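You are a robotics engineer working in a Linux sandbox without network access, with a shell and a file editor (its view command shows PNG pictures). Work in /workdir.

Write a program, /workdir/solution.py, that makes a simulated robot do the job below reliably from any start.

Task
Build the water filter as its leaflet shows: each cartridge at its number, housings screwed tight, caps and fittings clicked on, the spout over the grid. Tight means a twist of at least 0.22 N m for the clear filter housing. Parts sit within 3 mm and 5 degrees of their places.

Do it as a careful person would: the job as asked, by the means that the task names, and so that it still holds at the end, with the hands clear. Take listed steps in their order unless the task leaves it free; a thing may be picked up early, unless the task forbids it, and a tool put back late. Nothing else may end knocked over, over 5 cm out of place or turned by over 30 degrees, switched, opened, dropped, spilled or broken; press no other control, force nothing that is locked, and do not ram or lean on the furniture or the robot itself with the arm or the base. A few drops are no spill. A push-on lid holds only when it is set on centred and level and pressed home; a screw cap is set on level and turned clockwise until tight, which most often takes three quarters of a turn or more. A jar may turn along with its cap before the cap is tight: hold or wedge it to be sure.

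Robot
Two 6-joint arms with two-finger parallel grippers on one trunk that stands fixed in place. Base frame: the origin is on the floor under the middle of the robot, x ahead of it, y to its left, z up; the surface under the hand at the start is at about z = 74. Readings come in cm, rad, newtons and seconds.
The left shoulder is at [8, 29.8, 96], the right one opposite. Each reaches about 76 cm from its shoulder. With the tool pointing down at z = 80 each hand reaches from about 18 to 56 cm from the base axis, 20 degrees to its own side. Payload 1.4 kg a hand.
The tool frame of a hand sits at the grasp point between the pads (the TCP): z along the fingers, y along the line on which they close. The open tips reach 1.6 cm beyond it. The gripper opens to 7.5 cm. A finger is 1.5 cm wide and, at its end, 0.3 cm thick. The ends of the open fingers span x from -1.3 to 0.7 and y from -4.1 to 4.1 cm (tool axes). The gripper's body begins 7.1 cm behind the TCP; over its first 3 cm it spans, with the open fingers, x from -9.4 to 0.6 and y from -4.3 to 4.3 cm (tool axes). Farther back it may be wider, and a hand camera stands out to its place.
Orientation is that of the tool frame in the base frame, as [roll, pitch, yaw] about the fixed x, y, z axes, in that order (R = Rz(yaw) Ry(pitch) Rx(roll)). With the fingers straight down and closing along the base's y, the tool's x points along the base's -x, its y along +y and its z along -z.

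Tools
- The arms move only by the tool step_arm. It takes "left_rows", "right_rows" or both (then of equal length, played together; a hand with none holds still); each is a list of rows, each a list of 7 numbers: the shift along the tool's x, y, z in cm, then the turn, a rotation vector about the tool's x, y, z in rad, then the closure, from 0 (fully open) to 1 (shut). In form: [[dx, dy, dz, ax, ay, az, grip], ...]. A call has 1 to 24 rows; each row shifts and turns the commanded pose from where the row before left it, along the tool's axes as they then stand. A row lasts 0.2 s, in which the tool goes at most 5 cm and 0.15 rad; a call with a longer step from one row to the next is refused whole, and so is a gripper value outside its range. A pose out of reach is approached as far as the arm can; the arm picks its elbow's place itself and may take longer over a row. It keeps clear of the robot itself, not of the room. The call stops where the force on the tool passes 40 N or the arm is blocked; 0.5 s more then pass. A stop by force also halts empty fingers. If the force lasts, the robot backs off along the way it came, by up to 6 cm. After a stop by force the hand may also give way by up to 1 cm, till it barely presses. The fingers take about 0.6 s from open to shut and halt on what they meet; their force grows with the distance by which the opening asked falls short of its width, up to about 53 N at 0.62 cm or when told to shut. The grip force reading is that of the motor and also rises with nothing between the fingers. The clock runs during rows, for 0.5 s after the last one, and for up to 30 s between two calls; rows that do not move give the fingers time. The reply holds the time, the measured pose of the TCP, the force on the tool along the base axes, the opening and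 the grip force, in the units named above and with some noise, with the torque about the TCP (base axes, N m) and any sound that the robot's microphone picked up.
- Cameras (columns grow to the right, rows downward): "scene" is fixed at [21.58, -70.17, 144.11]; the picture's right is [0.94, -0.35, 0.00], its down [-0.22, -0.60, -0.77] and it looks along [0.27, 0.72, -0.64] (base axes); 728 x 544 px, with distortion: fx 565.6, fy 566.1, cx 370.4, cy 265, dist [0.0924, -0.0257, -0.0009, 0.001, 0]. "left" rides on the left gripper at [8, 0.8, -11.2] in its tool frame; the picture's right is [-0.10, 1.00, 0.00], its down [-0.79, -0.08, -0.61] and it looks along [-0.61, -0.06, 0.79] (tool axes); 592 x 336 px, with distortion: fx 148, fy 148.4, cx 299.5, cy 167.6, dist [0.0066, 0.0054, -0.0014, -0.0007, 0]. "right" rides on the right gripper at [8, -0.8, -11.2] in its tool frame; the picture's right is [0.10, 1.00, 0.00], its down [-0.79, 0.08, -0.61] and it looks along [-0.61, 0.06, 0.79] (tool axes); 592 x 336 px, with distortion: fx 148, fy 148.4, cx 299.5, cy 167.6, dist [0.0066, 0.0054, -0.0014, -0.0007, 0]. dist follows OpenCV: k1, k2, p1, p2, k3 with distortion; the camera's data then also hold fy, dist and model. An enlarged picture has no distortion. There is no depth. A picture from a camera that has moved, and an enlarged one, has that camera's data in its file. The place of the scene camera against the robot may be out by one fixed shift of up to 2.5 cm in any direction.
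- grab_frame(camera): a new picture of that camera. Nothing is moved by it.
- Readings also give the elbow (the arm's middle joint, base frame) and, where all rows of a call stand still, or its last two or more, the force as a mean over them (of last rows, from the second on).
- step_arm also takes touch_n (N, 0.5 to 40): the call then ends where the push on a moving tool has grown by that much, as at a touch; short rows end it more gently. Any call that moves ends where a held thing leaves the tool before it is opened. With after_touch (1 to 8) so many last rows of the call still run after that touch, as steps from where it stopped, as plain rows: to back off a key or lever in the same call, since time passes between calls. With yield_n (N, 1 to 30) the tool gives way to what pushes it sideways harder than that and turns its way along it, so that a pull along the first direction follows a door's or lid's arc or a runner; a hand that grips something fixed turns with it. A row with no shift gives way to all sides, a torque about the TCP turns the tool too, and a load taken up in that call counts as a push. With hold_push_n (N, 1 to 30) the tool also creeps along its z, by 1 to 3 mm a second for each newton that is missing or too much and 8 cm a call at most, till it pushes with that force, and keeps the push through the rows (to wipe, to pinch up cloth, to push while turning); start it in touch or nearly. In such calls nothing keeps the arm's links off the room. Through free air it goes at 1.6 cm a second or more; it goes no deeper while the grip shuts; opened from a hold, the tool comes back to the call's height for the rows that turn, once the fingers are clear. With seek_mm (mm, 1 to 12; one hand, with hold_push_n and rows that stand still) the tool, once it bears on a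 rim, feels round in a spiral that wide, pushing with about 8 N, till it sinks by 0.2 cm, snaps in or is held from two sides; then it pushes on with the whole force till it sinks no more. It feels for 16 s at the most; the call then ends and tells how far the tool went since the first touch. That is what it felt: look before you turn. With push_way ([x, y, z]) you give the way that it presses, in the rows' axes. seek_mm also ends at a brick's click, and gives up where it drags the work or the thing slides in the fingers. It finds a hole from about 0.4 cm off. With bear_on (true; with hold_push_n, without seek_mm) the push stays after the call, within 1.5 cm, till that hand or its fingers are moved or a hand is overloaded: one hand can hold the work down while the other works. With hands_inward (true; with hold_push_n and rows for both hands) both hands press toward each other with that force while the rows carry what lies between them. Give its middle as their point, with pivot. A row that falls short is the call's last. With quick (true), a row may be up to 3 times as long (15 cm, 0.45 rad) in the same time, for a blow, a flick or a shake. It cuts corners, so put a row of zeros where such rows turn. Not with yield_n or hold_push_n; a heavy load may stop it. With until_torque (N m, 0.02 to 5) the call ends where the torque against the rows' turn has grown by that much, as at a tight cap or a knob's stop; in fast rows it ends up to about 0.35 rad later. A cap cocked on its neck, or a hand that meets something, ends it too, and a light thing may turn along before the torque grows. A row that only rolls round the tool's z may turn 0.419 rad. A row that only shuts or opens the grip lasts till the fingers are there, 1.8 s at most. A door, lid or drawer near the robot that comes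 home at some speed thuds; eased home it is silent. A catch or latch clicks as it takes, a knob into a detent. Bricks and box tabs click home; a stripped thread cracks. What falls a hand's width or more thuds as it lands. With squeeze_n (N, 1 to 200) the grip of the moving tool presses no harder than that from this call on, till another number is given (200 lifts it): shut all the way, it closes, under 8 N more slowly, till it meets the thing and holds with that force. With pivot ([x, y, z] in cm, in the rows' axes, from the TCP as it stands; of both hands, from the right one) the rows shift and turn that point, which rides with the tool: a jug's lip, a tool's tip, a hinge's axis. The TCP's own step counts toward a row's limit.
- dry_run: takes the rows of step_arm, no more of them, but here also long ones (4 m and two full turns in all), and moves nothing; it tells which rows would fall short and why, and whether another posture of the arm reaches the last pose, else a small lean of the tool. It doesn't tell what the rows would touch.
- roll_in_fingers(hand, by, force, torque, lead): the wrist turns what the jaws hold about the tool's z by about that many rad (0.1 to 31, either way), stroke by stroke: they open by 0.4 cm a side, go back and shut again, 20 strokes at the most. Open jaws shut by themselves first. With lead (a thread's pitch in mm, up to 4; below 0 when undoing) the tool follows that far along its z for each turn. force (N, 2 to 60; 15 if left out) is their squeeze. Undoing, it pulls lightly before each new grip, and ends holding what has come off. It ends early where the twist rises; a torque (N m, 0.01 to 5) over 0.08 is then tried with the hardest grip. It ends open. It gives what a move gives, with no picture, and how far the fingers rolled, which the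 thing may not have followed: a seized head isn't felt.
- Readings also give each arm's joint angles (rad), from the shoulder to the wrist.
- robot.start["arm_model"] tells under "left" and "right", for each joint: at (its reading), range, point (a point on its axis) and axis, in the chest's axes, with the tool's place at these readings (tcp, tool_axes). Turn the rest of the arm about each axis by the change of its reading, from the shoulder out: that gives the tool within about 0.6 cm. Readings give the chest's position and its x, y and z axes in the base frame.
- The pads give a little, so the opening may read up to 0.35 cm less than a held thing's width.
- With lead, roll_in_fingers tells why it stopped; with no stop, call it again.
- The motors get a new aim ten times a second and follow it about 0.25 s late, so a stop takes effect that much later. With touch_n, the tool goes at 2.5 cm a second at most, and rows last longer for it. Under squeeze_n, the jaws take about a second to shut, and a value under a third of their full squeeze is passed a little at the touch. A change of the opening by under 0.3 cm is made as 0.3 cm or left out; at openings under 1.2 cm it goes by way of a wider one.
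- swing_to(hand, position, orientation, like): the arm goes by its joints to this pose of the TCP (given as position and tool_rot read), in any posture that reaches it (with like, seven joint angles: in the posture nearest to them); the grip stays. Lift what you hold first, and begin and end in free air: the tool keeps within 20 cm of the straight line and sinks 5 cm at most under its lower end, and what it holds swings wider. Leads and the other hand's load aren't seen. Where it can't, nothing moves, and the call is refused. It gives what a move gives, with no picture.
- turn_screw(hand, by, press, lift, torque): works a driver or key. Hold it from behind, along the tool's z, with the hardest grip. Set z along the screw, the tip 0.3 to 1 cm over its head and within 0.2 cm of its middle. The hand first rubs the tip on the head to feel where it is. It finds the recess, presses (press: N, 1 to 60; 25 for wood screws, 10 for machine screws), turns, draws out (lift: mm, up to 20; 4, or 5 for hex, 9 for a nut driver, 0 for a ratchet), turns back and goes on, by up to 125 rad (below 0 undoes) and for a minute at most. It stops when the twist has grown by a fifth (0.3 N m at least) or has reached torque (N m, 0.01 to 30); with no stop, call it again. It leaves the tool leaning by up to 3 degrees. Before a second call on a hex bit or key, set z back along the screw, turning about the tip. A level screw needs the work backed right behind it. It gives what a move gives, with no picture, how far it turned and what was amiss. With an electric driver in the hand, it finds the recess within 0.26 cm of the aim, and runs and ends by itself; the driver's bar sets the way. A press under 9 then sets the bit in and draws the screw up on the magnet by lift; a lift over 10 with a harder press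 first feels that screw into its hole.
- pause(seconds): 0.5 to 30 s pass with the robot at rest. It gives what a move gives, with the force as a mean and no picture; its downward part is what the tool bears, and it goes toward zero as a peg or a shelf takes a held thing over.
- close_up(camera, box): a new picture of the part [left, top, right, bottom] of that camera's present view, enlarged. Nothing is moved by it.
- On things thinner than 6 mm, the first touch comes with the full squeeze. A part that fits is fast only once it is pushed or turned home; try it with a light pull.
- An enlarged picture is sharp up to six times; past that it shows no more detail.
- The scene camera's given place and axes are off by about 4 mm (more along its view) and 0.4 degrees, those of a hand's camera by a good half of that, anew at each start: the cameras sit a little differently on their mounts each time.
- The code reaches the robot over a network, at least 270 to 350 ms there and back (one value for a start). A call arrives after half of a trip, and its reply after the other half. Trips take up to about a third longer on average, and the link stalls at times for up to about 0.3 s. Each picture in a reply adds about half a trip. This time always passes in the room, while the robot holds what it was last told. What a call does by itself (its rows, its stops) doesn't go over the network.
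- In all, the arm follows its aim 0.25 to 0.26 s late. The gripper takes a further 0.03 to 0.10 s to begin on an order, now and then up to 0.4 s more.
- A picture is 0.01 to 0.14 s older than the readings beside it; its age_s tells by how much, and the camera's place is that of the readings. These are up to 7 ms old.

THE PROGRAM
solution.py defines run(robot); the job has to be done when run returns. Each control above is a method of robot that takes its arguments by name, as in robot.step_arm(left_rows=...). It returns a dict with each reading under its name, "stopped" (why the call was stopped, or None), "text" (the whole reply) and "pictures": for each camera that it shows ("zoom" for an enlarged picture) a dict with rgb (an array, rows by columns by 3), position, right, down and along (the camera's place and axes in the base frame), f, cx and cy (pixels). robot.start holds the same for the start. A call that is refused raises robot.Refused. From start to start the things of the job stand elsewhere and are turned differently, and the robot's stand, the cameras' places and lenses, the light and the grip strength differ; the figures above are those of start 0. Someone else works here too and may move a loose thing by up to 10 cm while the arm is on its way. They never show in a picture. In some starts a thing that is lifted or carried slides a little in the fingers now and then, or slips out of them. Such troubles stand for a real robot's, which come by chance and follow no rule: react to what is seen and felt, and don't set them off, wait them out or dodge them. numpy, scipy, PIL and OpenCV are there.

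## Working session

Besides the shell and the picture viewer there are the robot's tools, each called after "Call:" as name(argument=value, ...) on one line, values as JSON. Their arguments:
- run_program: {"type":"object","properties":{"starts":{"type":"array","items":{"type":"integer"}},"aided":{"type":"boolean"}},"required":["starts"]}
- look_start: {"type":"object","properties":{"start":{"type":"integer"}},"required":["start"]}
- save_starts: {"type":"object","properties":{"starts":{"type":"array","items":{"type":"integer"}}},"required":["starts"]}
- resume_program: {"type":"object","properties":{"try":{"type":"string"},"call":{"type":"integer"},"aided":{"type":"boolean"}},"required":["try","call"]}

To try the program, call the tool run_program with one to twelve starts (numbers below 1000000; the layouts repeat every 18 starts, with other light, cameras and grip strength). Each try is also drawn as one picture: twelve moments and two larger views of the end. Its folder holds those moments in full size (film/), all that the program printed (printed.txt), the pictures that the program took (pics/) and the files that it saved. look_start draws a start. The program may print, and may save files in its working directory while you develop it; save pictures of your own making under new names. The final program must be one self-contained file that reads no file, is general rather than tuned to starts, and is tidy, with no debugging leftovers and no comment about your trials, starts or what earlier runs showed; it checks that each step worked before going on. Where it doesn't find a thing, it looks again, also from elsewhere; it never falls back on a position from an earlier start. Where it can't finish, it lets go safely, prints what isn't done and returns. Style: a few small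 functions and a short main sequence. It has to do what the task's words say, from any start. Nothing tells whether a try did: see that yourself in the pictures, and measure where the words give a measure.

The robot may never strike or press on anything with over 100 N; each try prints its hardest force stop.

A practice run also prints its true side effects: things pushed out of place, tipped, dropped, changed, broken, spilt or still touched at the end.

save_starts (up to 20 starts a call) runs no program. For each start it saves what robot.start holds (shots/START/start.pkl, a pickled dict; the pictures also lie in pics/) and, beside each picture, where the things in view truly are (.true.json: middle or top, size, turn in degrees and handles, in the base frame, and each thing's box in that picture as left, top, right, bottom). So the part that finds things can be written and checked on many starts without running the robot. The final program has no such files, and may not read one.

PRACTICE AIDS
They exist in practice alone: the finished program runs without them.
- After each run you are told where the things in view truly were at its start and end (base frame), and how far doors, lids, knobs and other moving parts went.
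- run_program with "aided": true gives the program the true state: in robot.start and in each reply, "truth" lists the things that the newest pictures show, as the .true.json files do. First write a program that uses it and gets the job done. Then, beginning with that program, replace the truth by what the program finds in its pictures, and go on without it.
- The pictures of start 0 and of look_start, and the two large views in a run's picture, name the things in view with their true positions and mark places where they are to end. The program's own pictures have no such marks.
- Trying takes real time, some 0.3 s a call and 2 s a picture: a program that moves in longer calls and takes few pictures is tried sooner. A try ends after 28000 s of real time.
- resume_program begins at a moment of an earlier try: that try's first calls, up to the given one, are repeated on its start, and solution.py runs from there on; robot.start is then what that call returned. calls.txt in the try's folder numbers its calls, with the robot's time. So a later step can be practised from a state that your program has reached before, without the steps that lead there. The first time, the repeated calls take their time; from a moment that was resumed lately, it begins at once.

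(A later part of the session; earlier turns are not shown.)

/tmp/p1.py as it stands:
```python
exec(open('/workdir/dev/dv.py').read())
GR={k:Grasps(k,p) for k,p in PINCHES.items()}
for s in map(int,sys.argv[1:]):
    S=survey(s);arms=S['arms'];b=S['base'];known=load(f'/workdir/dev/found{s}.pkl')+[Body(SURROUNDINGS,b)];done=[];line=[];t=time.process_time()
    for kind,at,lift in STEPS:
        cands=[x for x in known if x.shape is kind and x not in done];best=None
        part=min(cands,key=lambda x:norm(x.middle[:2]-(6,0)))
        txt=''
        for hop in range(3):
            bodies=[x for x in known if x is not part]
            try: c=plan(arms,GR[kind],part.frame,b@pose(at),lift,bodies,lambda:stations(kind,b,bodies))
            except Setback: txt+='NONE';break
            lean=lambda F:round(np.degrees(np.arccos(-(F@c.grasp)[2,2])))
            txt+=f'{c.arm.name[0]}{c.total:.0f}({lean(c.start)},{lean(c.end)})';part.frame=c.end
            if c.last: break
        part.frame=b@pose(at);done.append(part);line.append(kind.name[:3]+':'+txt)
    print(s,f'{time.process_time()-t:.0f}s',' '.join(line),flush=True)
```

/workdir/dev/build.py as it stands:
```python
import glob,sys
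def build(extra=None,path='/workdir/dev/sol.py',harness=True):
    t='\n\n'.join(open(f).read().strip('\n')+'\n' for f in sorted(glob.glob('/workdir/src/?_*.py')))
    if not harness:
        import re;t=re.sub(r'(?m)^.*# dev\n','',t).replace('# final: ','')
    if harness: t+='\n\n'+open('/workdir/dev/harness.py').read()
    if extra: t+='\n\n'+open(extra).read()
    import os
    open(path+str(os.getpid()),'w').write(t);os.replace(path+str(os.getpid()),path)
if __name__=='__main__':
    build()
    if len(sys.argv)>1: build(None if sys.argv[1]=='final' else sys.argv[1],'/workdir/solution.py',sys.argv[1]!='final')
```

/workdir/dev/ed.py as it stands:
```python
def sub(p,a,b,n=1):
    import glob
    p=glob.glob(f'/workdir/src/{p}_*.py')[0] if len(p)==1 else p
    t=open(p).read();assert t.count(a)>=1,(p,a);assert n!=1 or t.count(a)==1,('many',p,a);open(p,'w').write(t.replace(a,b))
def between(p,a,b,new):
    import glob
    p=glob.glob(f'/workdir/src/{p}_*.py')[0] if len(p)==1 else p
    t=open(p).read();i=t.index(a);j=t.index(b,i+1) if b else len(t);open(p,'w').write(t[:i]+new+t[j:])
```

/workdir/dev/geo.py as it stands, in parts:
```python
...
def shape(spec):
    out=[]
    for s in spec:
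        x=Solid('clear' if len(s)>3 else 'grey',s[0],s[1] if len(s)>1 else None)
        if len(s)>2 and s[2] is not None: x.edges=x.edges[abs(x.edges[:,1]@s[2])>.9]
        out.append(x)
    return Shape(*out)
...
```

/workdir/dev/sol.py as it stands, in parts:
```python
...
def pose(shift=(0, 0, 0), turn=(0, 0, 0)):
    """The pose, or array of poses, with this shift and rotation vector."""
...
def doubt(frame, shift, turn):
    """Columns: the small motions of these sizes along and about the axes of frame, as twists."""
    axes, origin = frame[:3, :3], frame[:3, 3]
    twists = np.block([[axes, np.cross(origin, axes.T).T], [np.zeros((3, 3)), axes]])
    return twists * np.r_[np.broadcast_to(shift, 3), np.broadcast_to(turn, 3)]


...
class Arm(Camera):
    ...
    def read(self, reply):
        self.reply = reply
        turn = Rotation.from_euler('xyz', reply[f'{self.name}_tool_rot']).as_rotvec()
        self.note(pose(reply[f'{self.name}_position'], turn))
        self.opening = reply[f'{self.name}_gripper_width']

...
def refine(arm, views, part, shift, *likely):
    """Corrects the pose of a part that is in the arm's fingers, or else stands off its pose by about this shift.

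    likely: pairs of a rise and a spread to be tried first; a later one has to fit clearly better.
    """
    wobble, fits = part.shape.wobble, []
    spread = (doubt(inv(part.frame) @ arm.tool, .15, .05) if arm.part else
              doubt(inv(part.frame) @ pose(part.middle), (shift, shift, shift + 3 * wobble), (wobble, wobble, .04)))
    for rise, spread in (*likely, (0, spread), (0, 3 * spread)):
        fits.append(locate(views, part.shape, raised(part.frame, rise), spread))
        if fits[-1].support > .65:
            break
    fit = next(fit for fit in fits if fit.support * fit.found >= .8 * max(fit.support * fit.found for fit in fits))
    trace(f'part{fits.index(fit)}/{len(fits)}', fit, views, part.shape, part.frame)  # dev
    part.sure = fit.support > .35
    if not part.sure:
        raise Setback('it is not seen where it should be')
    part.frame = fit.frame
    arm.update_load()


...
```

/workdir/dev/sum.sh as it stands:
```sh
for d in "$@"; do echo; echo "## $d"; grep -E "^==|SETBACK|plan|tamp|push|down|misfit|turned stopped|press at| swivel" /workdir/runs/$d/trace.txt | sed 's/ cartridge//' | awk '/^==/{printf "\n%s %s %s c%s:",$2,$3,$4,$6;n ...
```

```bash
cd /workdir; cat > /tmp/e1.py <<'E'
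exec(open('/workdir/dev/ed.py').read())
sub('j',"""    wobble, fits = part.shape.wobble, []
    spread = (doubt(inv(part.frame) @ arm.tool, .15, .05) if arm.part else
              doubt(inv(part.frame) @ pose(part.middle), (shift, shift, shift + 3 * wobble), (wobble, wobble, .04)))
""","""    wobble, fits = part.shape.wobble, []
    shifts, turns = (shift, shift, min(shift, .2) + 3 * wobble), (wobble, wobble, .04)
    spread = (doubt(inv(part.frame) @ arm.tool, .15, .05) if arm.part else
              doubt(inv(part.frame) @ pose(part.middle), shifts, turns))
""")
E
python /tmp/e1.py; cd dev; (python p1.py 6 7 8 9 11 12 13 14 17 > /tmp/p1a.txt 2>&1 &) ; sleep 3; timeout 560 python p1.py 0 1 2 3 4 5 10 15 16 > /tmp/p1b.txt 2>&1; cat /tmp/p1a.txt /tmp/p1b.txt | cut -c1-700
```

```text
6 42s rin:l5(20,28) rin:r5(34,35) rin:r4(17,7) whi:l3(14,14) bla:l3(14,14) ora:l3(21,21) cap:l4(7,7) cap:l4(5,7) cap:l6(21,21) hou:l3(21,21)/-149 hou:l9(160,70)l3(28,28)/-135 hou:l5(139,49)/-122 dis:l8(26,28) gri:r5(28,28) elb:l10(1,2)l5(27,63)/l-123@35z2/l-27@0z2 kno:r5(44,42) spo:r5(20,70)/l120@7z9/l-0@7z6
7 26s rin:r6(41,42) rin:r5(34,35) rin:r5(34,28) whi:l3(15,14) bla:l4(21,21) ora:l4(35,35) cap:l5(14,14) cap:l5(21,21) cap:l7(36,35) hou:l4(29,28)/-122 hou:l5(5,84)/-108 hou:l6(153,63)/-95 dis:l12(1,0)l7(28,28) gri:r5(28,28) elb:r11(2,0)l6(27,63)/l-120@35z3/r0@7z3 kno:r3(14,14) spo:l4(49,49)/l-34@14z6/l-11@7z6
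8 36s rin:r6(43,42) rin:r5(37,35) rin:r5(6,7) whi:l3(14,14) bla:l4(21,21) ora:l4(35,35) cap:l5(7,7) cap:l6(20,21) cap:l6(36,35) hou:l4(28,28)/-122 hou:l9(14,15)l4(20,70)/-122 hou:l6(152,63)/-95 dis:l8(28,28) gri:r5(28,28) elb:l10(3,2)l5(27,63)/l-120@35z3/r0@0z3 kno:r3(13,14) spo:r8(25,77)/l92@7z9/l13@7z6
/workdir/dev/sol.py:1246: RuntimeWarning: invalid value encountered in arccos
  say('  turn', arms[arm].name, np.degrees(angles[length + 1]), 'of', np.degrees(angle), 'cost', costs[length, arm, turn, index], 'lean', np.degrees(np.arccos(-grasps.frames[index][2, 2])), grasps.frames[index][2, 3])  # dev
/workdir/dev/p1.py:3: RuntimeWarning: invalid value encountered in cast
  def quiet(*a): LOG.append(' '.join(str(np.round(x,0).astype(int)) if isinstance(x,(float,np.floating)) else str(x) for x in a))
9 51s rin:r4(8,7) rin:r4(6,7) rin:r3(1,0) whi:l2(8,7) bla:l3(14,14) ora:l3(21,21) cap:l4(5,7) cap:l4(7,7) cap:l6(21,21) hou:l4(7,84)/-149 hou:l9(36,36)l3(41,49)/-135 hou:l6(6,84)/-149 dis:r9(21,21) gri:r5(27,28) elb:r16(14,14)r9(0,0)r5(34,56)/r80@-9223372036854775808z3/r40@35z3/r0@0z3 kno:r2(7,7) spo:r5(21,70)/l108@14z9/l27@7z6
11 40s rin:l5(38,35) rin:r5(26,28) rin:r4(8,7) whi:l3(14,14) bla:l3(21,21) ora:l4(35,35) cap:l5(15,14) cap:l6(20,21) cap:l7(34,35) hou:l10(158,158)l3(41,49)/-122 hou:l4(35,35)/-108 hou:l5(152,63)/-122 dis:l8(28,28) gri:r9(1,0)r5(28,28) elb:l8(23,63)/l110@35z3/r55@35z3/r0@0z3 kno:r3(8,7) spo:r12(13,20)l5(27,70)/l151@14z9/l14@7z6
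12 31s ROOM   room elbow 5 -9223372036854775808  plan left 15 5 station lean 26 27 w 3[-16.  16.]   room elbow 5 -9223372036854775808 rin:r6(44,42) rin:r5(37,35) rin:r4(15,21) whi:l3(14,14) bla:l3(21,21) ora:l4(35,35) cap:l5(8,7) cap:l6(6,7) cap:l6(29,28) hou:l6(139,49)/-135 hou:l4(35,35)/-122 hou:l7(13,77)/-95 dis:r8(28,28) gri:r5(28,28) elb:l5(27,63)/l-120@35z3/r0@7z3 kno:r4(12,14) spo:r11(20,15)r4(27,70)/l107@14z9/l13@7z6
13 21s rin:r5(41,42) rin:r5(28,28) rin:r4(21,21) whi:l3(22,21) bla:l4(35,35) ora:l4(42,42) cap:l6(20,21) cap:l7(28,28) cap:l7(43,42) hou:l4(35,35)/-108 hou:l6(139,49)/-95 hou:l5(34,56)/-108 dis:r8(28,28) gri:r5(28,28) elb:l6(35,56)/r-120@35z2/r0@0z3 kno:r3(7,7) spo:r6(21,70)/l136@7z9/l14@7z6
14 28s rin:l5(41,42) rin:r5(33,35) rin:r5(27,28) whi:l3(14,14) bla:l4(21,21) ora:l4(35,35) cap:l5(13,14) cap:l6(21,21) cap:l6(34,35) hou:l4(28,28)/-122 hou:l4(35,35)/-108 hou:l10(43,43)l4(13,77)/-95 dis:l8(27,28) gri:r9(0,0)r5(28,28) elb:r7(41,49)/r90@35z3/r-0@7z3 kno:r3(14,14) spo:r6(21,77)/l122@7z9/l14@7z6
17 26s rin:r4(7,7) rin:r4(12,7) rin:r4(12,7) whi:l3(22,21) bla:l4(35,35) ora:r4(28,28) cap:r6(20,21) cap:r6(7,7) cap:r7(35,35) hou:l4(35,35)/-108 hou:l4(42,42)/-122 hou:l5(56,56)/-149 dis:l10(29,28) gri:r5(27,28) elb:r3(17,63)/r-123@35z3/r-27@7z3 kno:r3(1,0) spo:l7(67,56)/r-15@14z6
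0 36s rin:r5(42,42) rin:r5(28,28) rin:r4(20,21) whi:l3(21,21) bla:l4(28,28) ora:l4(42,42) cap:l6(21,21) cap:l6(28,28) cap:l7(42,42) hou:l9(22,22)l3(34,56)/-135 hou:l4(42,42)/-95 hou:l5(50,49)/-108 dis:l8(28,28) gri:r5(28,28) elb:r5(27,63)/r110@35z3/r55@35z3/r0@0z3 kno:r4(7,7) spo:r7(51,49)/l151@7z9/l14@7z6
1 46s rin:r4(12,14) rin:r4(7,7) rin:r4(15,14) whi:l3(21,21) bla:l3(35,35) ora:r3(14,14) cap:l6(20,21) cap:r6(12,14) cap:r7(34,35) hou:l8(15,15)l3(27,63)/-122 hou:l4(42,42)/-122 hou:l5(56,56)/-149 dis:r8(28,28) gri:r5(7,7) elb:r10(8,7)r4(27,63)/r120@35z3/r-0@0z3 kno:r3(2,0) spo:r11(17,20)r4(27,70)/l108@7z9/l27@7z6
2 31s rin:r7(53,56) rin:r5(40,42) rin:r5(26,28) whi:l4(29,28) bla:l4(35,35) ora:l4(42,42) cap:l6(28,28) cap:l7(36,35) cap:l7(41,42) hou:l4(42,42)/-95 hou:l10(36,36)l4(6,84)/-108 hou:l11(43,43)l4(20,70)/-95 dis:l8(27,28) gri:r7(42,42) elb:l11(5,2)l5(27,63)/r-109@35z3/r-41@7z2/r-0@14z3 kno:r4(28,28) spo:l7(52,56)/l120@7z9/l-0@7z6
/workdir/dev/p1.py:3: RuntimeWarning: invalid value encountered in cast
  def quiet(*a): LOG.append(' '.join(str(np.round(x,0).astype(int)) if isinstance(x,(float,np.floating)) else str(x) for x in a))
3 33s ROOM   room elbow 3 -9223372036854775808  plan left 11 3 station lean 8 13 w 3[-14.   7.]   room elbow 3 -9223372036854775808 rin:l5(41,42) rin:r4(20,14) rin:r4(10,7) whi:l2(7,7) bla:l3(14,14) ora:l3(14,14) cap:l4(6,7) cap:l4(7,7) cap:l5(36,35) hou:l7(6,84)/-149 hou:l3(21,21)/-135 hou:l5(145,56)/-122 dis:r7(21,21) gri:r9(0,0)l4(7,7) elb:l5(27,63)/l-120@35z3/l-0@0z3 kno:r5(21,21) spo:r7(22,70)/l120@7z9/l0@7z6
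4 31s rin:l5(42,35) rin:r5(28,35) rin:r4(16,21) whi:l3(8,7) bla:l3(14,14) ora:l3(21,21) cap:l4(7,7) cap:l4(9,7) cap:l6(9,7) hou:l3(21,21)/-149 hou:l4(33,56)/-135 hou:l4(35,35)/-122 dis:l7(28,28) gri:r9(1,0)l4(7,7) elb:l11(7,8)l5(27,63)/l-120@35z3/l0@0z3 kno:l3(0,0) spo:r5(29,63)/l135@7z9/l-0@7z6
5 41s rin:r5(29,28) rin:r4(7,7) rin:r4(6,7) whi:l3(14,14) bla:l3(21,21) ora:l3(35,35) cap:l5(8,7) cap:l5(22,21) cap:l6(30,28) hou:l9(23,22)l3(34,56)/-135 hou:l3(35,35)/-122 hou:l7(131,42)/-149 dis:r12(7,7)r8(28,28) gri:r8(1,0) elb:r6(22,63)/r-124@35z3/r-41@0z3/r-0@0z3 kno:r3(1,0) spo:r5(32,70)/l107@7z9/l13@7z6
10 29s   room housing 2 3 rin:r5(35,35) rin:r5(8,21) rin:r4(6,7) whi:l3(8,7) bla:l3(14,14) ora:l3(21,21) cap:l4(6,7) cap:l5(8,7) cap:l6(20,21) hou:l7(6,84)/-149 hou:l6(153,63)/-149 hou:l4(35,35)/-122 dis:r12(7,7)r8(28,28) gri:r5(28,28) elb:l9(8,7)l5(27,63)/l-120@35z3/r-0@0z3 kno:r4(7,7) spo:r6(15,77)/l107@7z9/l13@7z6
15 28s   room housing 3 4 rin:r6(49,49) rin:r5(34,35) rin:r5(28,28) whi:l4(28,28) bla:l4(35,35) ora:l5(49,49) cap:l6(28,28) cap:l7(35,35) cap:l8(43,42) hou:l8(159,70)/-95 hou:l11(35,36)l4(13,77)/-81 hou:l11(22,22)l4(34,56)/-81 dis:r8(36,35) gri:r6(34,35) elb:r6(27,63)/r96@35z3/r69@35z3/r-0@7z2 kno:r3(29,28) spo:r10(6,84)/l122@7z9/l13@7z6
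16 35s ROOM   room housing 3 -9223372036854775808  plan left 14 3 station lean 42 43 w 6[-17.  30.]   room housing 3 -9223372036854775808 rin:r14(36,35)l5(0,0) rin:r6(42,42) rin:r5(34,35) whi:l3(28,28) bla:l4(29,28) ora:l4(41,42) cap:l6(20,21) cap:l6(27,28) cap:l7(43,42) hou:l4(36,35)/-122 hou:l9(140,49)/-108 hou:l8(13,77)/-95 dis:r8(29,28) gri:r6(42,42) elb:l6(24,63)/r-109@35z3/r-41@35z3/r0@14z3 kno:r4(28,28) spo:r5(27,70)/l121@7z9/l14@7z6
```

```bash
cd /workdir; cd dev; python build.py xk.py; python -c "import ast;ast.parse(open('/workdir/solution.py').read())"; tail -2 ../solution.py; df -h /workdir | tail -1; du -sh /workdir/runs
```

```text
KEEP=True;TRIES=5;LIMIT=140
/dev/vda        252G   53G   29G  65% /
51G	/workdir/runs
```

Call:
run_program(starts=[27,29,30])

```text
start 27: the program ran to its end; ended at 2442 s after 1178 calls; force stops 0; side effects: none; picture: runs/038_start27/film.png
truly, at the start (base frame, cm): red seal ring middle [48.9, -18.0, 76.0], turned -96.0 degrees; white filter cartridge middle [36.2, 32.1, 79.1], turned 130.0 degrees; red seal ring middle [48.1, -26.3, 76.0], turned -96.0 degrees; black filter cartridge middle [44.1, 32.1, 79.1], turned -110.0 degrees; red seal ring middle [47.3, -34.7, 76.0], turned -96.0 degrees; orange filter cartridge middle [30.9, 22.7, 79.1], turned 165.0 degrees; grey drip dish middle [21.1, -9.9, 74.8], turned 59.0 degrees; steel drip grid middle [35.0, -37.6, 75.1], turned -173.0 degrees; blue end cap middle [21.4, 9.1, 74.7], turned 67.0 degrees; clear filter housing middle [42.9, 21.6, 76.9], turned -154.0 degrees; blue end cap middle [20.3, 26.1, 74.7], turned -80.0 degrees; clear filter housing middle [55.2, 28.3, 76.9], turned 165.0 degrees; blue end cap middle [27.2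, 37.3, 74.7], turned 39.0 degrees; clear filter housing middle [59.3, 41.4, 76.9], turned -46.0 degrees; curved spout middle [38.4, -21.8, 75.9], turned -136.0 degrees; black flow knob middle [24.1, -18.5, 75.2], turned 157.0 degrees
truly, at the end (base frame, cm): red seal ring middle [42.6, 10.2, 77.6], turned 118.0 degrees; white filter cartridge middle [42.6, 10.2, 82.5], turned 101.0 degrees; red seal ring middle [42.8, 1.5, 77.6], turned -18.0 degrees; black filter cartridge middle [42.9, 1.5, 82.5], turned -152.0 degrees; red seal ring middle [43.2, -7.3, 77.6], turned -35.0 degrees; orange filter cartridge middle [43.2, -7.3, 82.5], turned 137.0 degrees; grey drip dish middle [34.3, 4.2, 78.3], turned -88.0 degrees; steel drip grid middle [34.4, 4.2, 79.1], turned -88.0 degrees; blue end cap middle [42.6, 10.2, 87.6], turned -177.0 degrees; clear filter housing middle [42.6, 10.3, 83.7], turned 18.0 degrees; blue end cap middle [42.9, 1.5, 87.6], turned -64.0 degrees; clear filter housing middle [42.9, 1.5, 83.7], turned -28.0 degrees; blue end cap middle [43.2, -7.3, 87.6], turned -77.0 degrees; clear filter housing middle [43.2, -7.3, 83.7], turned -64.0 degrees; curved spout middle [34.0, 8.5, 84.0], turned -89.0 degrees; black flow knob middle [34.5, -4.0, 78.6], turned -151.0 degrees
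housing: the fingers did not get round it
The water filter is built.

start 29: the program ran to its end; ended at 2499 s after 1127 calls; force stops 0; side effects: none; picture: runs/038_start29/film.png
truly, at the start (base frame, cm): red seal ring middle [49.9, -15.1, 76.0], turned -72.0 degrees; white filter cartridge middle [46.6, 38.0, 79.1], turned 151.0 degrees; red seal ring middle [52.5, -23.1, 76.0], turned -72.0 degrees; black filter cartridge middle [39.3, 29.7, 79.1], turned -5.0 degrees; red seal ring middle [55.1, -31.1, 76.0], turned -72.0 degrees; orange filter cartridge middle [47.9, 27.7, 79.1], turned 63.0 degrees; grey drip dish middle [28.5, -3.3, 74.8], turned 5.0 degrees; steel drip grid middle [28.3, -27.6, 75.1], turned 172.0 degrees; blue end cap middle [32.7, 29.7, 74.7], turned 43.0 degrees; clear filter housing middle [60.5, 25.6, 76.9], turned -164.0 degrees; blue end cap middle [32.3, 39.3, 74.7], turned 179.0 degrees; clear filter housing middle [56.5, 34.5, 79.8], turned -90.0 degrees; blue end cap middle [40.0, 40.3, 74.7], turned 134.0 degrees; clear filter housing middle [61.0, 42.6, 76.9], turned 24.0 degrees; curved spout middle [43.6, -20.8, 75.7], turned -25.0 degrees; black flow knob middle [35.6, -29.1, 75.2], turned 78.0 degrees
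truly, at the end (base frame, cm): red seal ring middle [52.5, 15.4, 77.6], turned -125.0 degrees; white filter cartridge middle [52.6, 15.5, 82.5], turned 131.0 degrees; red seal ring middle [52.6, 6.6, 77.6], turned -3.0 degrees; black filter cartridge middle [52.5, 6.7, 82.5], turned -31.0 degrees; red seal ring middle [52.4, -2.1, 77.6], turned -79.0 degrees; orange filter cartridge middle [52.5, -2.2, 82.5], turned 35.0 degrees; grey drip dish middle [43.8, 9.8, 78.2], turned 90.0 degrees; steel drip grid middle [43.8, 9.7, 78.9], turned -90.0 degrees; blue end cap middle [52.6, 15.5, 87.6], turned 13.0 degrees; clear filter housing middle [52.6, 15.4, 83.7], turned -18.0 degrees; blue end cap middle [52.5, -2.2, 87.6], turned 88.0 degrees; clear filter housing middle [52.5, 6.6, 83.7], turned 55.0 degrees; blue end cap middle [52.5, 6.7, 87.6], turned 108.0 degrees; clear filter housing middle [52.4, -2.2, 83.7], turned 24.0 degrees; curved spout middle [43.9, 14.0, 84.0], turned -90.0 degrees; black flow knob middle [43.9, 1.5, 78.6], turned 165.0 degrees
knob: the arm did not get there
The water filter is built.

start 30: the program ran to its end; ended at 2965 s after 1433 calls; force stops 0; side effects: none; picture: runs/038_start30/film.png
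truly, at the start (base frame, cm): red seal ring middle [59.4, -14.5, 76.0], turned -95.0 degrees; white filter cartridge middle [48.2, 36.6, 79.1], turned -148.0 degrees; red seal ring middle [58.7, -22.9, 76.0], turned -95.0 degrees; black filter cartridge middle [32.6, 30.4, 79.1], turned -72.0 degrees; red seal ring middle [58.0, -31.3, 76.0], turned -95.0 degrees; orange filter cartridge middle [46.5, 25.8, 79.1], turned -140.0 degrees; grey drip dish middle [35.3, -14.0, 74.8], turned 54.0 degrees; steel drip grid middle [34.7, -26.0, 75.1], turned 160.0 degrees; blue end cap middle [29.2, 11.8, 74.7], turned -169.0 degrees; clear filter housing middle [57.7, 25.8, 76.9], turned 86.0 degrees; blue end cap middle [40.2, 30.1, 74.7], turned -140.0 degrees; clear filter housing middle [56.5, 34.5, 79.8], turned -90.0 degrees; blue end cap middle [40.9, 40.0, 74.7], turned -24.0 degrees; clear filter housing middle [70.1, 42.3, 76.9], turned -73.0 degrees; curved spout middle [50.2, -18.8, 76.1], turned 150.0 degrees; black flow knob middle [45.9, -31.5, 75.2], turned 59.0 degrees
truly, at the end (base frame, cm): red seal ring middle [52.6, 15.5, 77.6], turned -105.0 degrees; white filter cartridge middle [52.5, 15.5, 82.5], turned -174.0 degrees; red seal ring middle [52.5, 6.6, 77.6], turned -94.0 degrees; black filter cartridge middle [52.5, 6.6, 82.5], turned -103.0 degrees; red seal ring middle [52.5, -2.1, 77.6], turned 133.0 degrees; orange filter cartridge middle [52.5, -2.1, 82.5], turned -171.0 degrees; grey drip dish middle [44.0, 9.7, 78.2], turned 90.0 degrees; steel drip grid middle [44.1, 9.7, 78.9], turned -91.0 degrees; blue end cap middle [52.5, -2.1, 87.6], turned 167.0 degrees; clear filter housing middle [52.6, 15.5, 83.7], turned -98.0 degrees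; blue end cap middle [52.5, 15.5, 87.6], turned -51.0 degrees; clear filter housing middle [52.5, 6.7, 83.7], turned 59.0 degrees; blue end cap middle [52.5, 6.6, 87.6], turned 17.0 degrees; clear filter housing middle [52.5, -2.1, 83.7], turned 79.0 degrees; curved spout middle [44.0, 14.0, 84.0], turned -90.0 degrees; black flow knob middle [43.9, 1.5, 78.6], turned 155.0 degrees
elbow: there is no way to hold it
ring: it does not sit right
ring: it does not sit right
cap: the arm did not get there
housing: the fingers did not get round it
housing: out of reach
spout: it is not seen where it should be
The water filter is built.
```

```bash
cd /workdir; bash dev/sum.sh 038_start27 038_start29 038_start30 | cut -c1-330
```

```text
## 038_start27

0 ring 0 c72: P(r 4.29) [0.23 1.98 0.01 0. ]
1 ring 0 c100: P(r 3.59) [0.6 0.05 0.03 0. ]
2 ring 0 c129: P(r 3.16) [ 1.89 21.11 21.08 0. ] T T [0.36 0.23 0.04 0. ]
3 white 0 c174: P(l 2.47) d d [0.49 0.19 0.07 0. ]
4 black 0 c212: P(l 2.96) d d [0.35 0.36 0.08 0. ]
5 orange 0 c250: P(l 2.8) d d d [0.27 0.53 0.13 0. ]
6 cap 0 c302: P(l 4.05) d p22 [0.14 0.96 0.01 0. ]
7 cap 0 c337: P(l 4.23) d p22 [0.15 0.48 0.01 0. ]
8 cap 0 c371: P(l 5.55) d p16 [0.12 0.13 0. 0. ]
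9 housing 0 c402: P(l 3.94) d t0.5 [0.1 1.08 0.27 0. ]
10 housing 0 c511: P(l 8.81 st) P(l 3.28) d t0.08 t0.25 t0.35 t0.65 [0.18 1.37 0.29 0. ]
11 housing 0 c654: P(l 5.71) << the fingers did not get round it c 664>>
11 housing 1 c669: P(l 7.21) d t0.08 t0.28 t0.61 [0.37 1.26 0.21 0. ]
12 dish 0 c805: P(r 9.94) d [0.75 0.78 0.06 0. ]
13 grid 0 c846: P(r 5.03) d d [0.74 2.41 1.88 0.04]
14 elbow 0 c901: P(r 10.72 st) P(r 3.81) d d s108 s44 s2 s0 p20 [0.35 0.28 0.05 0.55]
15 knob 0 c1012: P(r 2.43) d d p19 [0.11 0.32 0.01 0. ]
16 spout 0 c1051: P(l 4.52) d d d d s148 s29 s0 p21 [0.38 1. 0.25 0.8 ]
## 038_start29

0 ring 0 c72: P(r 5.21) [0.22 0.15 0.07 0. ]
1 ring 0 c105: P(r 4.64) [0.88 0.1 0.05 0. ]
2 ring 0 c131: P(r 4.16) [0.5 0.18 0.02 0. ]
3 white 0 c156: P(l 3.16) d d [0.43 0.72 0.07 0. ]
4 black 0 c195: P(l 3.06) d d [0.24 0.65 0. 0. ]
5 orange 0 c229: P(l 3.73) d d d [0.53 0.06 0.08 0. ]
6 cap 0 c285: P(l 4.81) d p15 [0.11 0.42 0. 0. ]
7 cap 0 c323: P(l 5.54) d p20 p25 [0.13 0.24 0. 0. ]
8 cap 0 c354: P(l 6.5) d p22 [0.12 0.18 0. 0. ]
9 housing 0 c385: P(l 10.05 st) P(l 3.28) d t0.5 [0.58 0.12 0.05 0. ]
10 housing 0 c514: P(l 3.88) d t0.37 t0.56 [0.49 1.52 0.07 0. ]
11 housing 0 c633: P(l 5.3) d t0.4 [0.5 1.06 0.15 0. ]
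12 dish 0 c763: P(l 7.67) d [0.7 0.27 0.12 0.05]
13 grid 0 c797: P(r 8.66 st) P(r 4.74) d [1.05 0.58 0.02 0.14]
14 elbow 0 c847: P(l 9.64) d d s161 s51 s0 p23 [0.36 0.5 0.01 0.55]
15 knob 0 c948: << the arm did not get there c 951>>
15 knob 1 c957: P(r 3.09) d d d p18 [0.18 0.13 0.01 0. ]
16 spout 0 c1009: P(r 11.69 st) P(l 3.87) d d s164 s20 s0 p18 [0.62 0.64 0.24 0.34]
## 038_start30
 << there is no way to hold it c 78>>
14 elbow 1 c84: P(l 16.0 st)
0 ring 0 c103: P(r 6.81) [0.34 0.36 0.05 0. ]
1 ring 0 c134: P(r 5.22) [ 2.68 21.42 21.32 0. ] T T [ 0.18 14.06 11.49 0. ] T T [ 0.49 13.6 11.44 0. ] T T [ 0.14 13.35 12.72 0. ] << it does not sit right c 213>>
1 ring 1 c219: T T [0.5 0.26 0.03 0. ]
2 ring 0 c234: P(r 4.59) [ 5.27 22.69 22.29 0. ] << it does not sit right c 272>>
2 ring 1 c278: P(l 6.8) [0.39 0.48 0.03 0. ]
3 white 0 c307: P(l 3.14) d d d [0.17 0.38 0.06 0. ]
4 black 0 c365: P(l 2.78) d d [1.45 0.67 0.06 0. ]
5 orange 0 c402: P(l 3.67) d d [0.5 0.07 0.09 0. ]
6 cap 0 c450: P(l 4.93) d d p16 p21 [0.22 0.49 0.01 0. ]
7 cap 0 c504: P(l 5.58) << the arm did not get there c 518>>
7 cap 1 c524: P(l 5.89) d p21 [0.03 0.58 0. 0. ]
8 cap 0 c565: P(l 6.21) d d p23 [0.14 0.27 0. 0. ]
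9 housing 0 c643: P(l 5.88) d t0.53 [0.37 1.27 0.1 0. ]
10 housing 0 c755: P(l 3.81) d t0.29 t0.53 [0.67 1.37 0.04 0. ]
11 housing 0 c877: P(l 7.25) << the fingers did not get round it c 887>>
11 housing 1 c893: P(l 9.11) << out of reach c 897>>
11 housing 2 c903: P(l 11.02) d t0.49 [0.17 0.71 0.07 0. ]
12 dish 0 c1026: P(r 7.88) d d [1.09 0.4 0.04 0.04]
13 grid 0 c1079: P(r 4.77) d [1.29 0.28 0.18 0.46]
14 elbow 0 c1111: P(l 7.81) d d s-178 s-41 s1 p23 [0.15 0.81 0.02 1.33]
15 knob 0 c1217: P(r 3.53) d d p20 [0.18 0.26 0.01 0. ]
16 spout 0 c1259: P(r 11.63 st) P(r 4.15) d d << it is not seen where it should be c 1326>>
16 spout 1 c1331: P(l 5.52) d d s131 s12 s0 p19 [0.22 0.76 0.13 0.4 ]
```

View /workdir/runs/038_start27/film.png

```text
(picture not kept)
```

```bash
cd /workdir; awk '/^== 12 dish/,/^== 14/' runs/038_start27/trace.txt | cut -c1-130; ls runs/038_start27 | grep -v -E "shot|fit|state"
```

```text
== 12 dish 0 c 805 t 1674.1
   wall 39.1 cpu 5.5 {'step_arm': 28.0, 'close_up': 4.7} MB 358
  inspect #387 dish sup 0.74 n 260 ov 0.64 d [-1.8  2.8 -0.5] mm tilt 1.9
  plan right 9.94 4.52  lean 21.0 21.0 w 0.22
  part0/2 #389 dish sup 0.62 n 201 d [ 1.7 -0.6 -0. ] mm tilt 0.1
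   at [ 2.8  -0.06 -0.76] 
   grasp 0.2 0.22
  part0/1 #390 dish sup 0.67 n 176 d [-1.5  0.1 -0.6] mm tilt 1.1
  base by right #391  sup 0.67 n 925 d [-0.9  1.   0. ] mm tilt 0.4
  base by scene #393  sup 0.63 n 590 d [-0.1  0.6 -3.5] mm tilt 0.1
  part0/1 #394 dish sup 0.67 n 374 d [0.7 0.9 2. ] mm tilt 0.4
   off 2 [-1.88  2.52 19.43] [ 0.8 -0.7  0.5] c 826
  base by right #396  sup 0.70 n 857 d [-1.8  1.9 -0.2] mm tilt 0.3
  base by scene #398  sup 0.61 n 540 d [ 1.6 -1.8 -2.6] mm tilt 0.2
  part0/1 #399 dish sup 0.72 n 403 d [ 0.1 -0.6 -1.6] mm tilt 0.7
   off 0 [-3.61  3.76 -1.05] [ 1.2  0.1 -0.4] c 830
  base by right #401  sup 0.68 n 912 d [0.2 0.6 0.8] mm tilt 0.4
  base by scene #403  sup 0.68 n 570 d [ 1.8 -2.2 -4.7] mm tilt 0.0
  part0/1 #404 dish sup 0.74 n 411 d [-0.1  0.4 -0.4] mm tilt 0.4
   off 0 [ 1.06  1.08 -2.5 ] [ 0.5 -0.5 -0.3] c 834
  base by right #406  sup 0.70 n 935 d [ 0.5 -0.9 -1. ] mm tilt 0.2
  base by scene #408  sup 0.68 n 565 d [ 1.3 -1.5 -3.8] mm tilt 0.1
  part0/1 #409 dish sup 0.77 n 375 d [ 0.  -0.3 -0.2] mm tilt 0.3
   down -0.3 [-0.88 -0.12  0.57] 0.4 [-0.8, 1.1, 1.3] c 841
  base by right #411  sup 0.70 n 1012 d [0.  0.8 0.6] mm tilt 0.2
  base by scene #413  sup 0.68 n 577 d [ 1.6 -2.3 -4.8] mm tilt 0.1
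  part0/3 #414 dish sup 0.60 n 366 d [-0.7 -0.1  0.7] mm tilt 0.1
  misfit [0.75 0.78 0.06 0.  ]
== 13 grid 0 c 846 t 1763.4
   wall 41.2 cpu 5.9 {'step_arm': 29.1, 'close_up': 5.2} MB 358
  inspect #416 grid sup 0.80 n 541 ov 0.61 d [-0.1  0.5  0.6] mm tilt 1.8
  plan right 5.03 2.12  lean 29.0 28.0 w 4.7
  part0/1 #418 grid sup 0.68 n 441 d [0.5 0.1 0.1] mm tilt 0.6
   at [-1.01 -0.34  0.05] 
   grasp 4.62 4.7
  part0/2 #419 grid sup 0.64 n 388 d [-0.7 -0.2  0.6] mm tilt 0.4
  base by right #420  sup 0.57 n 730 d [ 1.6 -2.5 -3.2] mm tilt 0.1
  base by left #422  sup 0.64 n 562 d [-6.9 -0.5 -6.7] mm tilt 0.6
  part0/2 #423 grid sup 0.57 n 596 d [0.8 0.7 0.3] mm tilt 0.1
   off 2 [-1.06 -0.36 21.37] [-1.   0.2  0.9] c 865
  base by right #425  sup 0.56 n 606 d [-0.5 -0.3  1.9] mm tilt 0.3
  base by left #427  sup 0.62 n 526 d [-7.   1.2 -7. ] mm tilt 0.5
  part0/2 #428 grid sup 0.57 n 587 d [-0.4 -0.5  0.4] mm tilt 1.3
   off 0 [-1.27 -2.15 -1.89] [-1.1  0.7  0.4] c 871
  base by right #430  sup 0.55 n 586 d [-0.8 -0.2 -0.8] mm tilt 0.2
  base by left #432  sup 0.59 n 499 d [-6.5  1.  -6.6] mm tilt 0.4
  part0/2 #433 grid sup 0.54 n 535 d [ 0.4 -0.6  0.1] mm tilt 0.5
   down -0.3 [2.93 1.84 9.5 ] 0.7 [-1.3, -0.8, 3.5] c 883
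  base by right #435  sup 0.54 n 595 d [ 0.3 -1.   0.1] mm tilt 0.2
  base by left #437  sup 0.59 n 501 d [-7.   2.  -6.4] mm tilt 0.4
  part0/2 #438 grid sup 0.57 n 550 d [ 0.1  0.4 -0. ] mm tilt 0.8
   off 0 [-0.3   0.64  1.68] [0.5 0.7 0.1] c 888
  base by right #440  sup 0.61 n 644 d [1.3 0.3 1.2] mm tilt 0.6
  base by left #442  sup 0.63 n 503 d [-8.4  2.7 -6.6] mm tilt 0.5
  part0/2 #443 grid sup 0.61 n 581 d [ 0.1 -0.4  0.2] mm tilt 0.2
   down -0.3 [-0.47 -0.36 -1.25] 1.0 [-2.8, -2.5, 0.3] c 896
  base by right #445  sup 0.60 n 865 d [-0.4  0.5  0. ] mm tilt 0.3
  base by left #447  sup 0.59 n 620 d [-7.5  0.1 -8.5] mm tilt 0.4
  part1/3 #448 grid sup 0.61 n 750 d [ 1.  -0.4  1.6] mm tilt 1.9
  misfit [0.74 2.41 1.88 0.04]
== 14 elbow 0 c 901 t 1867.5
calls.log
calls.txt
film
film.png
moves.txt
pics
printed.txt
solution.py
trace.txt
```

```bash
cd /workdir; for d in 038_start27 038_start29 038_start30; do echo "#### $d"; grep -n -B7 "SETBACK" runs/$d/trace.txt | cut -c1-150 | grep -v -E "wall|base by"; done
```

```text
#### 038_start27
377-  misfit [0.18 1.37 0.29 0.  ]
378-== 11 housing 0 c 654 t 1342.3
380-  inspect #320 housing sup 0.60 n 315 ov 0.57 d [-3.4  2.4  3.1] mm tilt 1.0
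381-  plan left 5.71 3.11  lean 7.0 84.0 w 5.76
382-  part0/2 #322 housing sup 0.57 n 278 d [ 1.1 -2.3 -1.3] mm tilt 0.4
383-   at [-3.4   4.64 -0.36] 
384:!! SETBACK the fingers did not get round it c 664
#### 038_start29
553-   push [0.3, -0.6, 23.0] [42.97 -3.66 77.06] None
556-  part0/3 #488 elbow sup 0.61 n 93 d [ 0.4 -0.   0.5] mm tilt 0.0
557-  misfit [0.36 0.5  0.01 0.55]
558-== 15 knob 0 c 948 t 2110.9
560:!! SETBACK the arm did not get there c 951
#### 038_start30
20-  stock spout [ 50. -18.  75.] up -0.06 0.51 0.52
21-  stock elbow [59.  8. 75.] up 0.13 0.43 0.57
22-  stock ring [ 58. -30.  76.] up 1.0 0.65 0.56
23-  stock ring [ 59. -22.  76.] up 1.0 0.6 0.54
24-  stock ring [ 59. -13.  76.] up 1.0 0.64 0.47
25-  room elbow 4.22 inf
26-  inspect #3 elbow sup 0.65 n 54 ov 0.64 d [ 2.1 -3.4 -0.5] mm tilt 11.2
27:!! SETBACK there is no way to hold it c 78
--
95-   point left along -0.59 lean 0.0
96-   tamp left r,z [2.91 1.17] [-1.5, 0.2, 1.3]
97-   tamp left r,z [3.02 1.01] [-4.1, 1.1, 0.6]
100-  part1/2 #67 ring sup 0.85 n 486 d [-0.2  0.5  6.7] mm tilt 12.7
101-  misfit [ 0.14 13.35 12.72  0.  ]
102:!! SETBACK it does not sit right c 213
--
126-  part0/1 #86 ring sup 0.82 n 248 d [ 0.3  0.7 -0.1] mm tilt 0.3
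127-   off 0 [-0.98  1.51  0.64] [ 0.  -0.1 -0.1] c 259
130-  part1/2 #90 ring sup 0.77 n 372 d [ 2.1  6.  11. ] mm tilt 22.3
131-  misfit [ 5.27 22.69 22.29  0.  ]
132:!! SETBACK it does not sit right c 272
--
295-  inspect #260 cap sup 0.94 n 43 ov 0.73 d [-3.3 -1.5 -0.7] mm tilt 0.7
296-  plan left 5.58 2.02  lean 7.0 7.0 w 3
297-  part0/1 #262 cap sup 0.92 n 42 d [ 1.9 -1.2 -0.2] mm tilt 0.0
298-   at [ 2.22 -1.58  0.94] 
299-   grasp 2.88 3
300-  part0/1 #263 cap sup 0.97 n 26 d [-0.4 -1.3  1. ] mm tilt 1.0
301:!! SETBACK the arm did not get there c 518
--
492-  misfit [0.67 1.37 0.04 0.  ]
493-== 11 housing 0 c 877 t 1735.2
495-  inspect #418 housing sup 0.56 n 290 ov 0.56 d [ 0.1 -3.6  2.6] mm tilt 1.0
496-  plan left 7.25 4.64  lean 13.0 77.0 w 5.6
497-  part0/2 #420 housing sup 0.54 n 234 d [-0.8  2.2 -2.8] mm tilt 0.6
498-   at [  0.06 -10.31  -3.57] 
499:!! SETBACK the fingers did not get round it c 887
500-  find base #421  sup 0.72 n 1329 d [ 4.  -0.5  3.2] mm tilt 0.3
501-== 11 housing 1 c 893 t 1779.1
503-  plan left 9.11 6.51  lean 13.0 77.0 w 5.6
504-  part0/2 #422 housing sup 0.55 n 267 d [14.6  7.  -1. ] mm tilt 0.3
505:!! SETBACK out of reach c 897
--
759-  part0/1 #671 spout sup 0.68 n 308 d [ 1.  -0.8  0.1] mm tilt 1.2
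760-  turn left 120.69 of 134.1 cost 3.9 lean 14.0 8.57
764-  part2/3 #677 spout sup 0.19 n 194 d [14.   0.4  2.6] mm tilt 55.1
765:!! SETBACK it is not seen where it should be c 1326
```

```bash
cd /workdir; python dev/show.py runs/038_start27 414 415 448 449 2>&1 | tail -1 || true; cat dev/show.py
```

```text
ValueError: need at least one array to concatenate
import sys,cv2,glob
sys.path.insert(0,'/workdir/dev');from sheet import sheet
d='/workdir/runs/'+sys.argv[1]
ids=[]
for a in sys.argv[2].split(','): ids+=list(range(int(a.split('-')[0]),int(a.split('-')[-1])+1))
w=int(sys.argv[3]) if len(sys.argv)>3 else 400
ims=[cv2.imread(f'{d}/shot{i:03d}.jpg') for i in ids];sheet([i[...,::-1] for i in ims if i is not None],cols=min(len(ims),1600//w),size=(w,int(w*.568)))
```

```bash
cd /workdir; awk '$1>=660 && $1<=664' runs/038_start27/calls.log | cut -c1-260; echo; awk '$1>=944 && $1<=956' runs/038_start29/calls.log | cut -c1-330; echo; awk '($1>=513 && $1<=523)||($1>=883 && $1<=902)' runs/038_start30/calls.log | cut -c1-330
```

```text
660 1366.9 step_arm left rows 15 {} p [61.28, 36.83, 82.98] F [1.1, 0.6, 0.1] w 6.96 None | 
662 1370.5 step_arm left rows 4 {'touch_n': 18} p [61.8, 37.61, 79.13] F [-2.5, 0.2, 0.5] w 6.96 None | 
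663 1371.8 step_arm left rows 2 {'touch_n': 18} p [61.43, 37.39, 78.31] F [4.3, -0.5, -1.6] w 6.96 None | 
664 1373.0 step_arm left rows 2 {'touch_n': 18} p [62.2, 37.46, 78.93] F [-2.3, 0.5, -0.7] w 6.96 None | 

944 2108.2 step_arm right rows 1 {'squeeze_n': 200} p [43.83, -2.49, 80.74] F [-3.2, -3.1, 0.5] w 3.32 None | 
945 2110.9 step_arm right rows 4 {'touch_n': 18} p [43.5, -2.6, 84.67] F [0.2, 0.4, -1.9] w 3.32 None | 
949 2120.2 step_arm right rows 14 {} p [39.98, -20.29, 82.45] F [-1.0, -0.7, 7.3] w 3.32 None | the right forearm leant on something, up to 24 N
951 2122.3 step_arm right rows 21 {} p [39.61, -20.64, 83.07] F [2.1, 2.0, -0.1] w 3.32 stopped in row 3 (right hand): the arm was blocked; the commanded pose is now the measured one | the right forearm leant on something, up to 22 N stops so far: 1 stopped in row 3 (right hand): the arm was blocked; the commanded pose is now th
952 2123.7 step_arm right rows 1 {'squeeze_n': 200} p [39.62, -20.66, 83.08] F [1.1, 0.9, -0.6] w 4.62 None | stops so far: 1
953 2126.2 step_arm right rows 4 {'touch_n': 18} p [40.22, -19.74, 85.9] F [0.5, -0.3, -1.3] w 4.62 None | right hand out of reach, approached as far as the arm can: row 4 (row 4: joint 4 at its end (1 is at the shoulder); short by 0.8 cm and 0.0 rad) stops so far: 1
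954 2129.7 step_arm right rows 13 {} p [48.9, -24.14, 103.44] F [4.8, 2.0, 1.6] w 4.62 None | stops so far: 1
955 2133.4 step_arm right rows 13 {} p [25.03, -43.18, 102.07] F [1.8, -0.6, 1.0] w 4.62 None | stops so far: 1

513 978.6 step_arm left rows 2 {'touch_n': 18} p [28.94, 10.07, 75.64] F [-1.9, 1.3, 0.1] w 4.15 None | 
514 979.9 step_arm left rows 2 {'touch_n': 18} p [28.46, 10.3, 75.67] F [1.9, -1.8, -1.6] w 4.15 None | 
515 981.1 step_arm left rows 1 {'squeeze_n': 200} p [28.47, 10.3, 75.68] F [0.9, -0.8, 0.0] w 2.88 None | 
516 983.3 step_arm left rows 4 {'touch_n': 18} p [28.6, 10.19, 78.8] F [0.6, 0.0, -0.9] w 2.88 None | 
518 986.4 step_arm left rows 24 {} p [29.27, 9.81, 90.35] F [-0.2, 0.9, -1.2] w 0.0 stopped in row 8 (left hand): the held thing left the tool; the commanded pose is now the measured one | stopped in row 8 (left hand): the held thing left the tool; the commanded pose is now the measured one
519 987.8 step_arm left rows 1 {'squeeze_n': 200} p [29.25, 9.78, 90.34] F [-2.1, 1.2, -0.4] w 1.3 None | 
520 990.4 step_arm left rows 4 {'touch_n': 18} p [29.45, 9.63, 94.32] F [0.7, 0.2, -1.1] w 1.3 None | 
521 993.9 step_arm left rows 13 {} p [34.8, 34.69, 103.31] F [2.5, -0.3, 1.9] w 1.3 None | 
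522 997.4 step_arm left rows 13 {} p [8.55, 53.6, 102.63] F [0.8, 1.3, 0.1] w 1.3 None | 
883 1758.9 step_arm left rows 21 {} p [67.74, 44.98, 84.0] F [-0.6, 0.8, 1.6] w 6.94 None | 
885 1762.7 step_arm left rows 5 {'touch_n': 18} p [69.62, 45.45, 80.28] F [-1.0, 0.0, 3.9] w 6.94 None | 
886 1764.3 step_arm left rows 3 {'touch_n': 18} p [69.64, 45.48, 80.02] F [5.1, 2.4, 6.5] w 6.97 None | 
887 1765.8 step_arm left rows 3 {'touch_n': 18} p [69.21, 45.32, 80.01] F [3.1, 3.7, 9.3] w 6.97 None | 
888 1766.9 step_arm left rows 1 {'squeeze_n': 200} p [68.89, 45.19, 79.86] F [-4.1, 0.2, 8.8] w 7.5 None | 
889 1769.4 step_arm left rows 4 {'touch_n': 18} p [65.77, 44.36, 81.19] F [6.3, 1.8, -0.9] w 7.5 None | 
890 1774.3 step_arm left rows 20 {} p [39.05, 54.57, 103.89] F [2.8, 2.8, 2.4] w 7.5 None | 
891 1779.1 step_arm left rows 20 {} p [8.98, 53.83, 103.04] F [0.9, 1.7, 1.7] w 7.5 None | 
894 1792.0 step_arm left rows 1 {'squeeze_n': 200} p [8.87, 53.84, 103.08] F [0.2, 0.8, 1.0] w 6.88 None | 
895 1797.3 step_arm left rows 22 {} p [38.79, 55.27, 107.74] F [-1.9, -1.9, -2.9] w 6.88 None | 
896 1802.5 step_arm left rows 22 {} p [67.2, 45.17, 82.88] F [-0.5, -0.3, 0.7] w 6.88 None | 
898 1804.7 step_arm left rows 1 {'squeeze_n': 200} p [67.38, 45.22, 82.82] F [-5.5, -1.6, 0.9] w 7.5 None | 
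899 1807.2 step_arm left rows 4 {'touch_n': 18} p [66.16, 45.41, 86.33] F [4.4, 2.2, -1.4] w 7.5 None | 
900 1811.9 step_arm left rows 19 {} p [38.55, 55.86, 104.3] F [2.5, 2.1, 1.5] w 7.5 None | 
901 1816.5 step_arm left rows 19 {} p [8.71, 53.53, 102.87] F [1.2, 2.3, 1.0] w 7.5 None | 
```

```bash
cd /workdir; grep -E "leant|struck|touch(ed|es) " runs/03[3-8]*/calls.log | cut -c1-260; echo; cat runs/03[5-8]*/calls.log | sed 's/.* | //' | sed 's/[0-9.]\+/N/g' | cut -c1-110 | sort | uniq -c | sort -rn | head -30; awk '$1>=945 && $1<=954' runs/038_start29/moves.txt | cut -c1-220
```

```text
runs/036_start19/calls.log:314 620.2 step_arm left rows 18 {} p [32.76, 19.95, 81.56] F [-0.9, -1.4, 2.2] w 4.18 None | the left forearm leant on something, up to 9 N
runs/036_start19/calls.log:316 626.4 step_arm left rows 13 {} p [35.61, 36.19, 99.7] F [2.0, 0.9, -0.2] w 4.18 None | the left forearm leant on something, up to 9 N
runs/038_start27/calls.log:923 1930.7 step_arm right rows 17 {} p [26.32, -24.99, 79.88] F [2.7, 0.4, -1.8] w 4.72 None | the right forearm leant on something, up to 12 N
runs/038_start29/calls.log:949 2120.2 step_arm right rows 14 {} p [39.98, -20.29, 82.45] F [-1.0, -0.7, 7.3] w 3.32 None | the right forearm leant on something, up to 24 N
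runs/038_start29/calls.log:951 2122.3 step_arm right rows 21 {} p [39.61, -20.64, 83.07] F [2.1, 2.0, -0.1] w 3.32 stopped in row 3 (right hand): the arm was blocked; the commanded pose is now the measured one | the right forearm leant on something, up to 22 N

   7977 
     89 stops so far: N
     63 heard: snap
     57 stopped in row N (left hand): the force on the tool changed by as much as was asked; the commanded pose now li
     47 stops so far: N, the hardest at N N
     34 stopped in row N (right hand): the torque grew by the amount asked; the commanded pose is now the measured one
     31 stopped in row N (left hand): the torque grew by the amount asked; the commanded pose is now the measured one
     18 stopped in row N (right hand): the force on the tool changed by as much as was asked; the commanded pose now l
      6 left hand out of reach, approached as far as the arm can: row N (row N: the arm would meet the robot's body; s
      2 the right forearm leant on something, up to N N
      2 the left forearm leant on something, up to N N
      2 stopped in row N (left hand): the held thing left the tool; the commanded pose is now the measured one
      2 right hand out of reach, approached as far as the arm can: row N (row N: joint N at its end (N is at the shoul
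      2 heard: thud stopped in row N (left hand): the held thing left the tool; the commanded pose is now the measured
      2 heard: snap stops so far: N
      1 the right forearm leant on something, up to N N stops so far: N stopped in row N (right hand): the arm was blo
      1 stops so far: N, the hardest at N N stopped in row N (left hand): the force on the tool passed its limit at N 
      1 stops so far: N stopped in row N (right hand): the force on the tool changed by as much as was asked; the comm
      1 heard: snap stops so far: N, the hardest at N N
945 -1 4 1 0 0 0.70435 0.9723 1.09749 1.07185 0.03195 -0.86304 0.70568 0.93185 1.01138 1.19845 0.03195 -0.86171 0.7076 0.9288 1.02095 1.20185 0.03294 -0.86273 0.001 -0.003 -0.003 0.009 -0.009 -0.00237 -0.00085 0.00378 -0
949 -1 14 0 0 0 0.70745 0.92639 1.02359 1.20427 0.03242 -0.86425 0.49632 0.99269 1.27395 1.4441 0.26566 -0.84417 0.4936 0.97148 1.24613 1.43133 0.27748 -0.8353 -0.001 0.003 0.003 -0.009 0.009 0.009 2e-05 0.03343 0.02131 
951 -1 21 0 0 1 0.49424 0.97221 1.24528 1.43181 0.27701 -0.83415 -0.16195 0.78847 1.37577 1.24725 -0.27608 -0.22213 0.48948 0.96835 1.24013 1.46676 0.27713 -0.83208 -0.001 -0.003 0.003 -0.009 -0.009 0.009 0.0 0.0 0.0 0.0
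953 -1 4 1 0 0 0.48897 0.96809 1.24018 1.46683 0.27737 -0.83256 0.50191 0.95797 1.09997 1.62028 0.27077 -0.821 0.50031 0.94301 1.15651 1.55419 0.27113 -0.82322 0.001 -0.00217 -0.003 0.009 -0.009 0.009 0.00311 0.013 -0.05
954 -1 13 0 0 0 0.50031 0.94301 1.15651 1.55419 0.27113 -0.82322 0.28579 0.60593 0.86576 1.50484 0.21459 -0.82651 0.28174 0.60844 0.85731 1.51167 0.20484 -0.8327 -0.001 -0.003 0.003 -0.009 -0.009 -0.00748 0.00515 0.00966
```

```bash
cd /workdir; python dev/show.py 038_start27 414,415,448,449 800; ls runs/038_start29/pics | wc -l; ls runs/038_start29/pics | grep -E "^0?9(4[5-9]|5[0-6])"
```

```text
900
945_zoom.json
945_zoom.png
946_zoom.json
946_zoom.png
947_zoom.json
947_zoom.png
950_zoom.json
950_zoom.png
951_zoom.json
951_zoom.png
952_zoom.json
952_zoom.png
955_zoom.json
955_zoom.png
956_zoom.json
956_zoom.png
```

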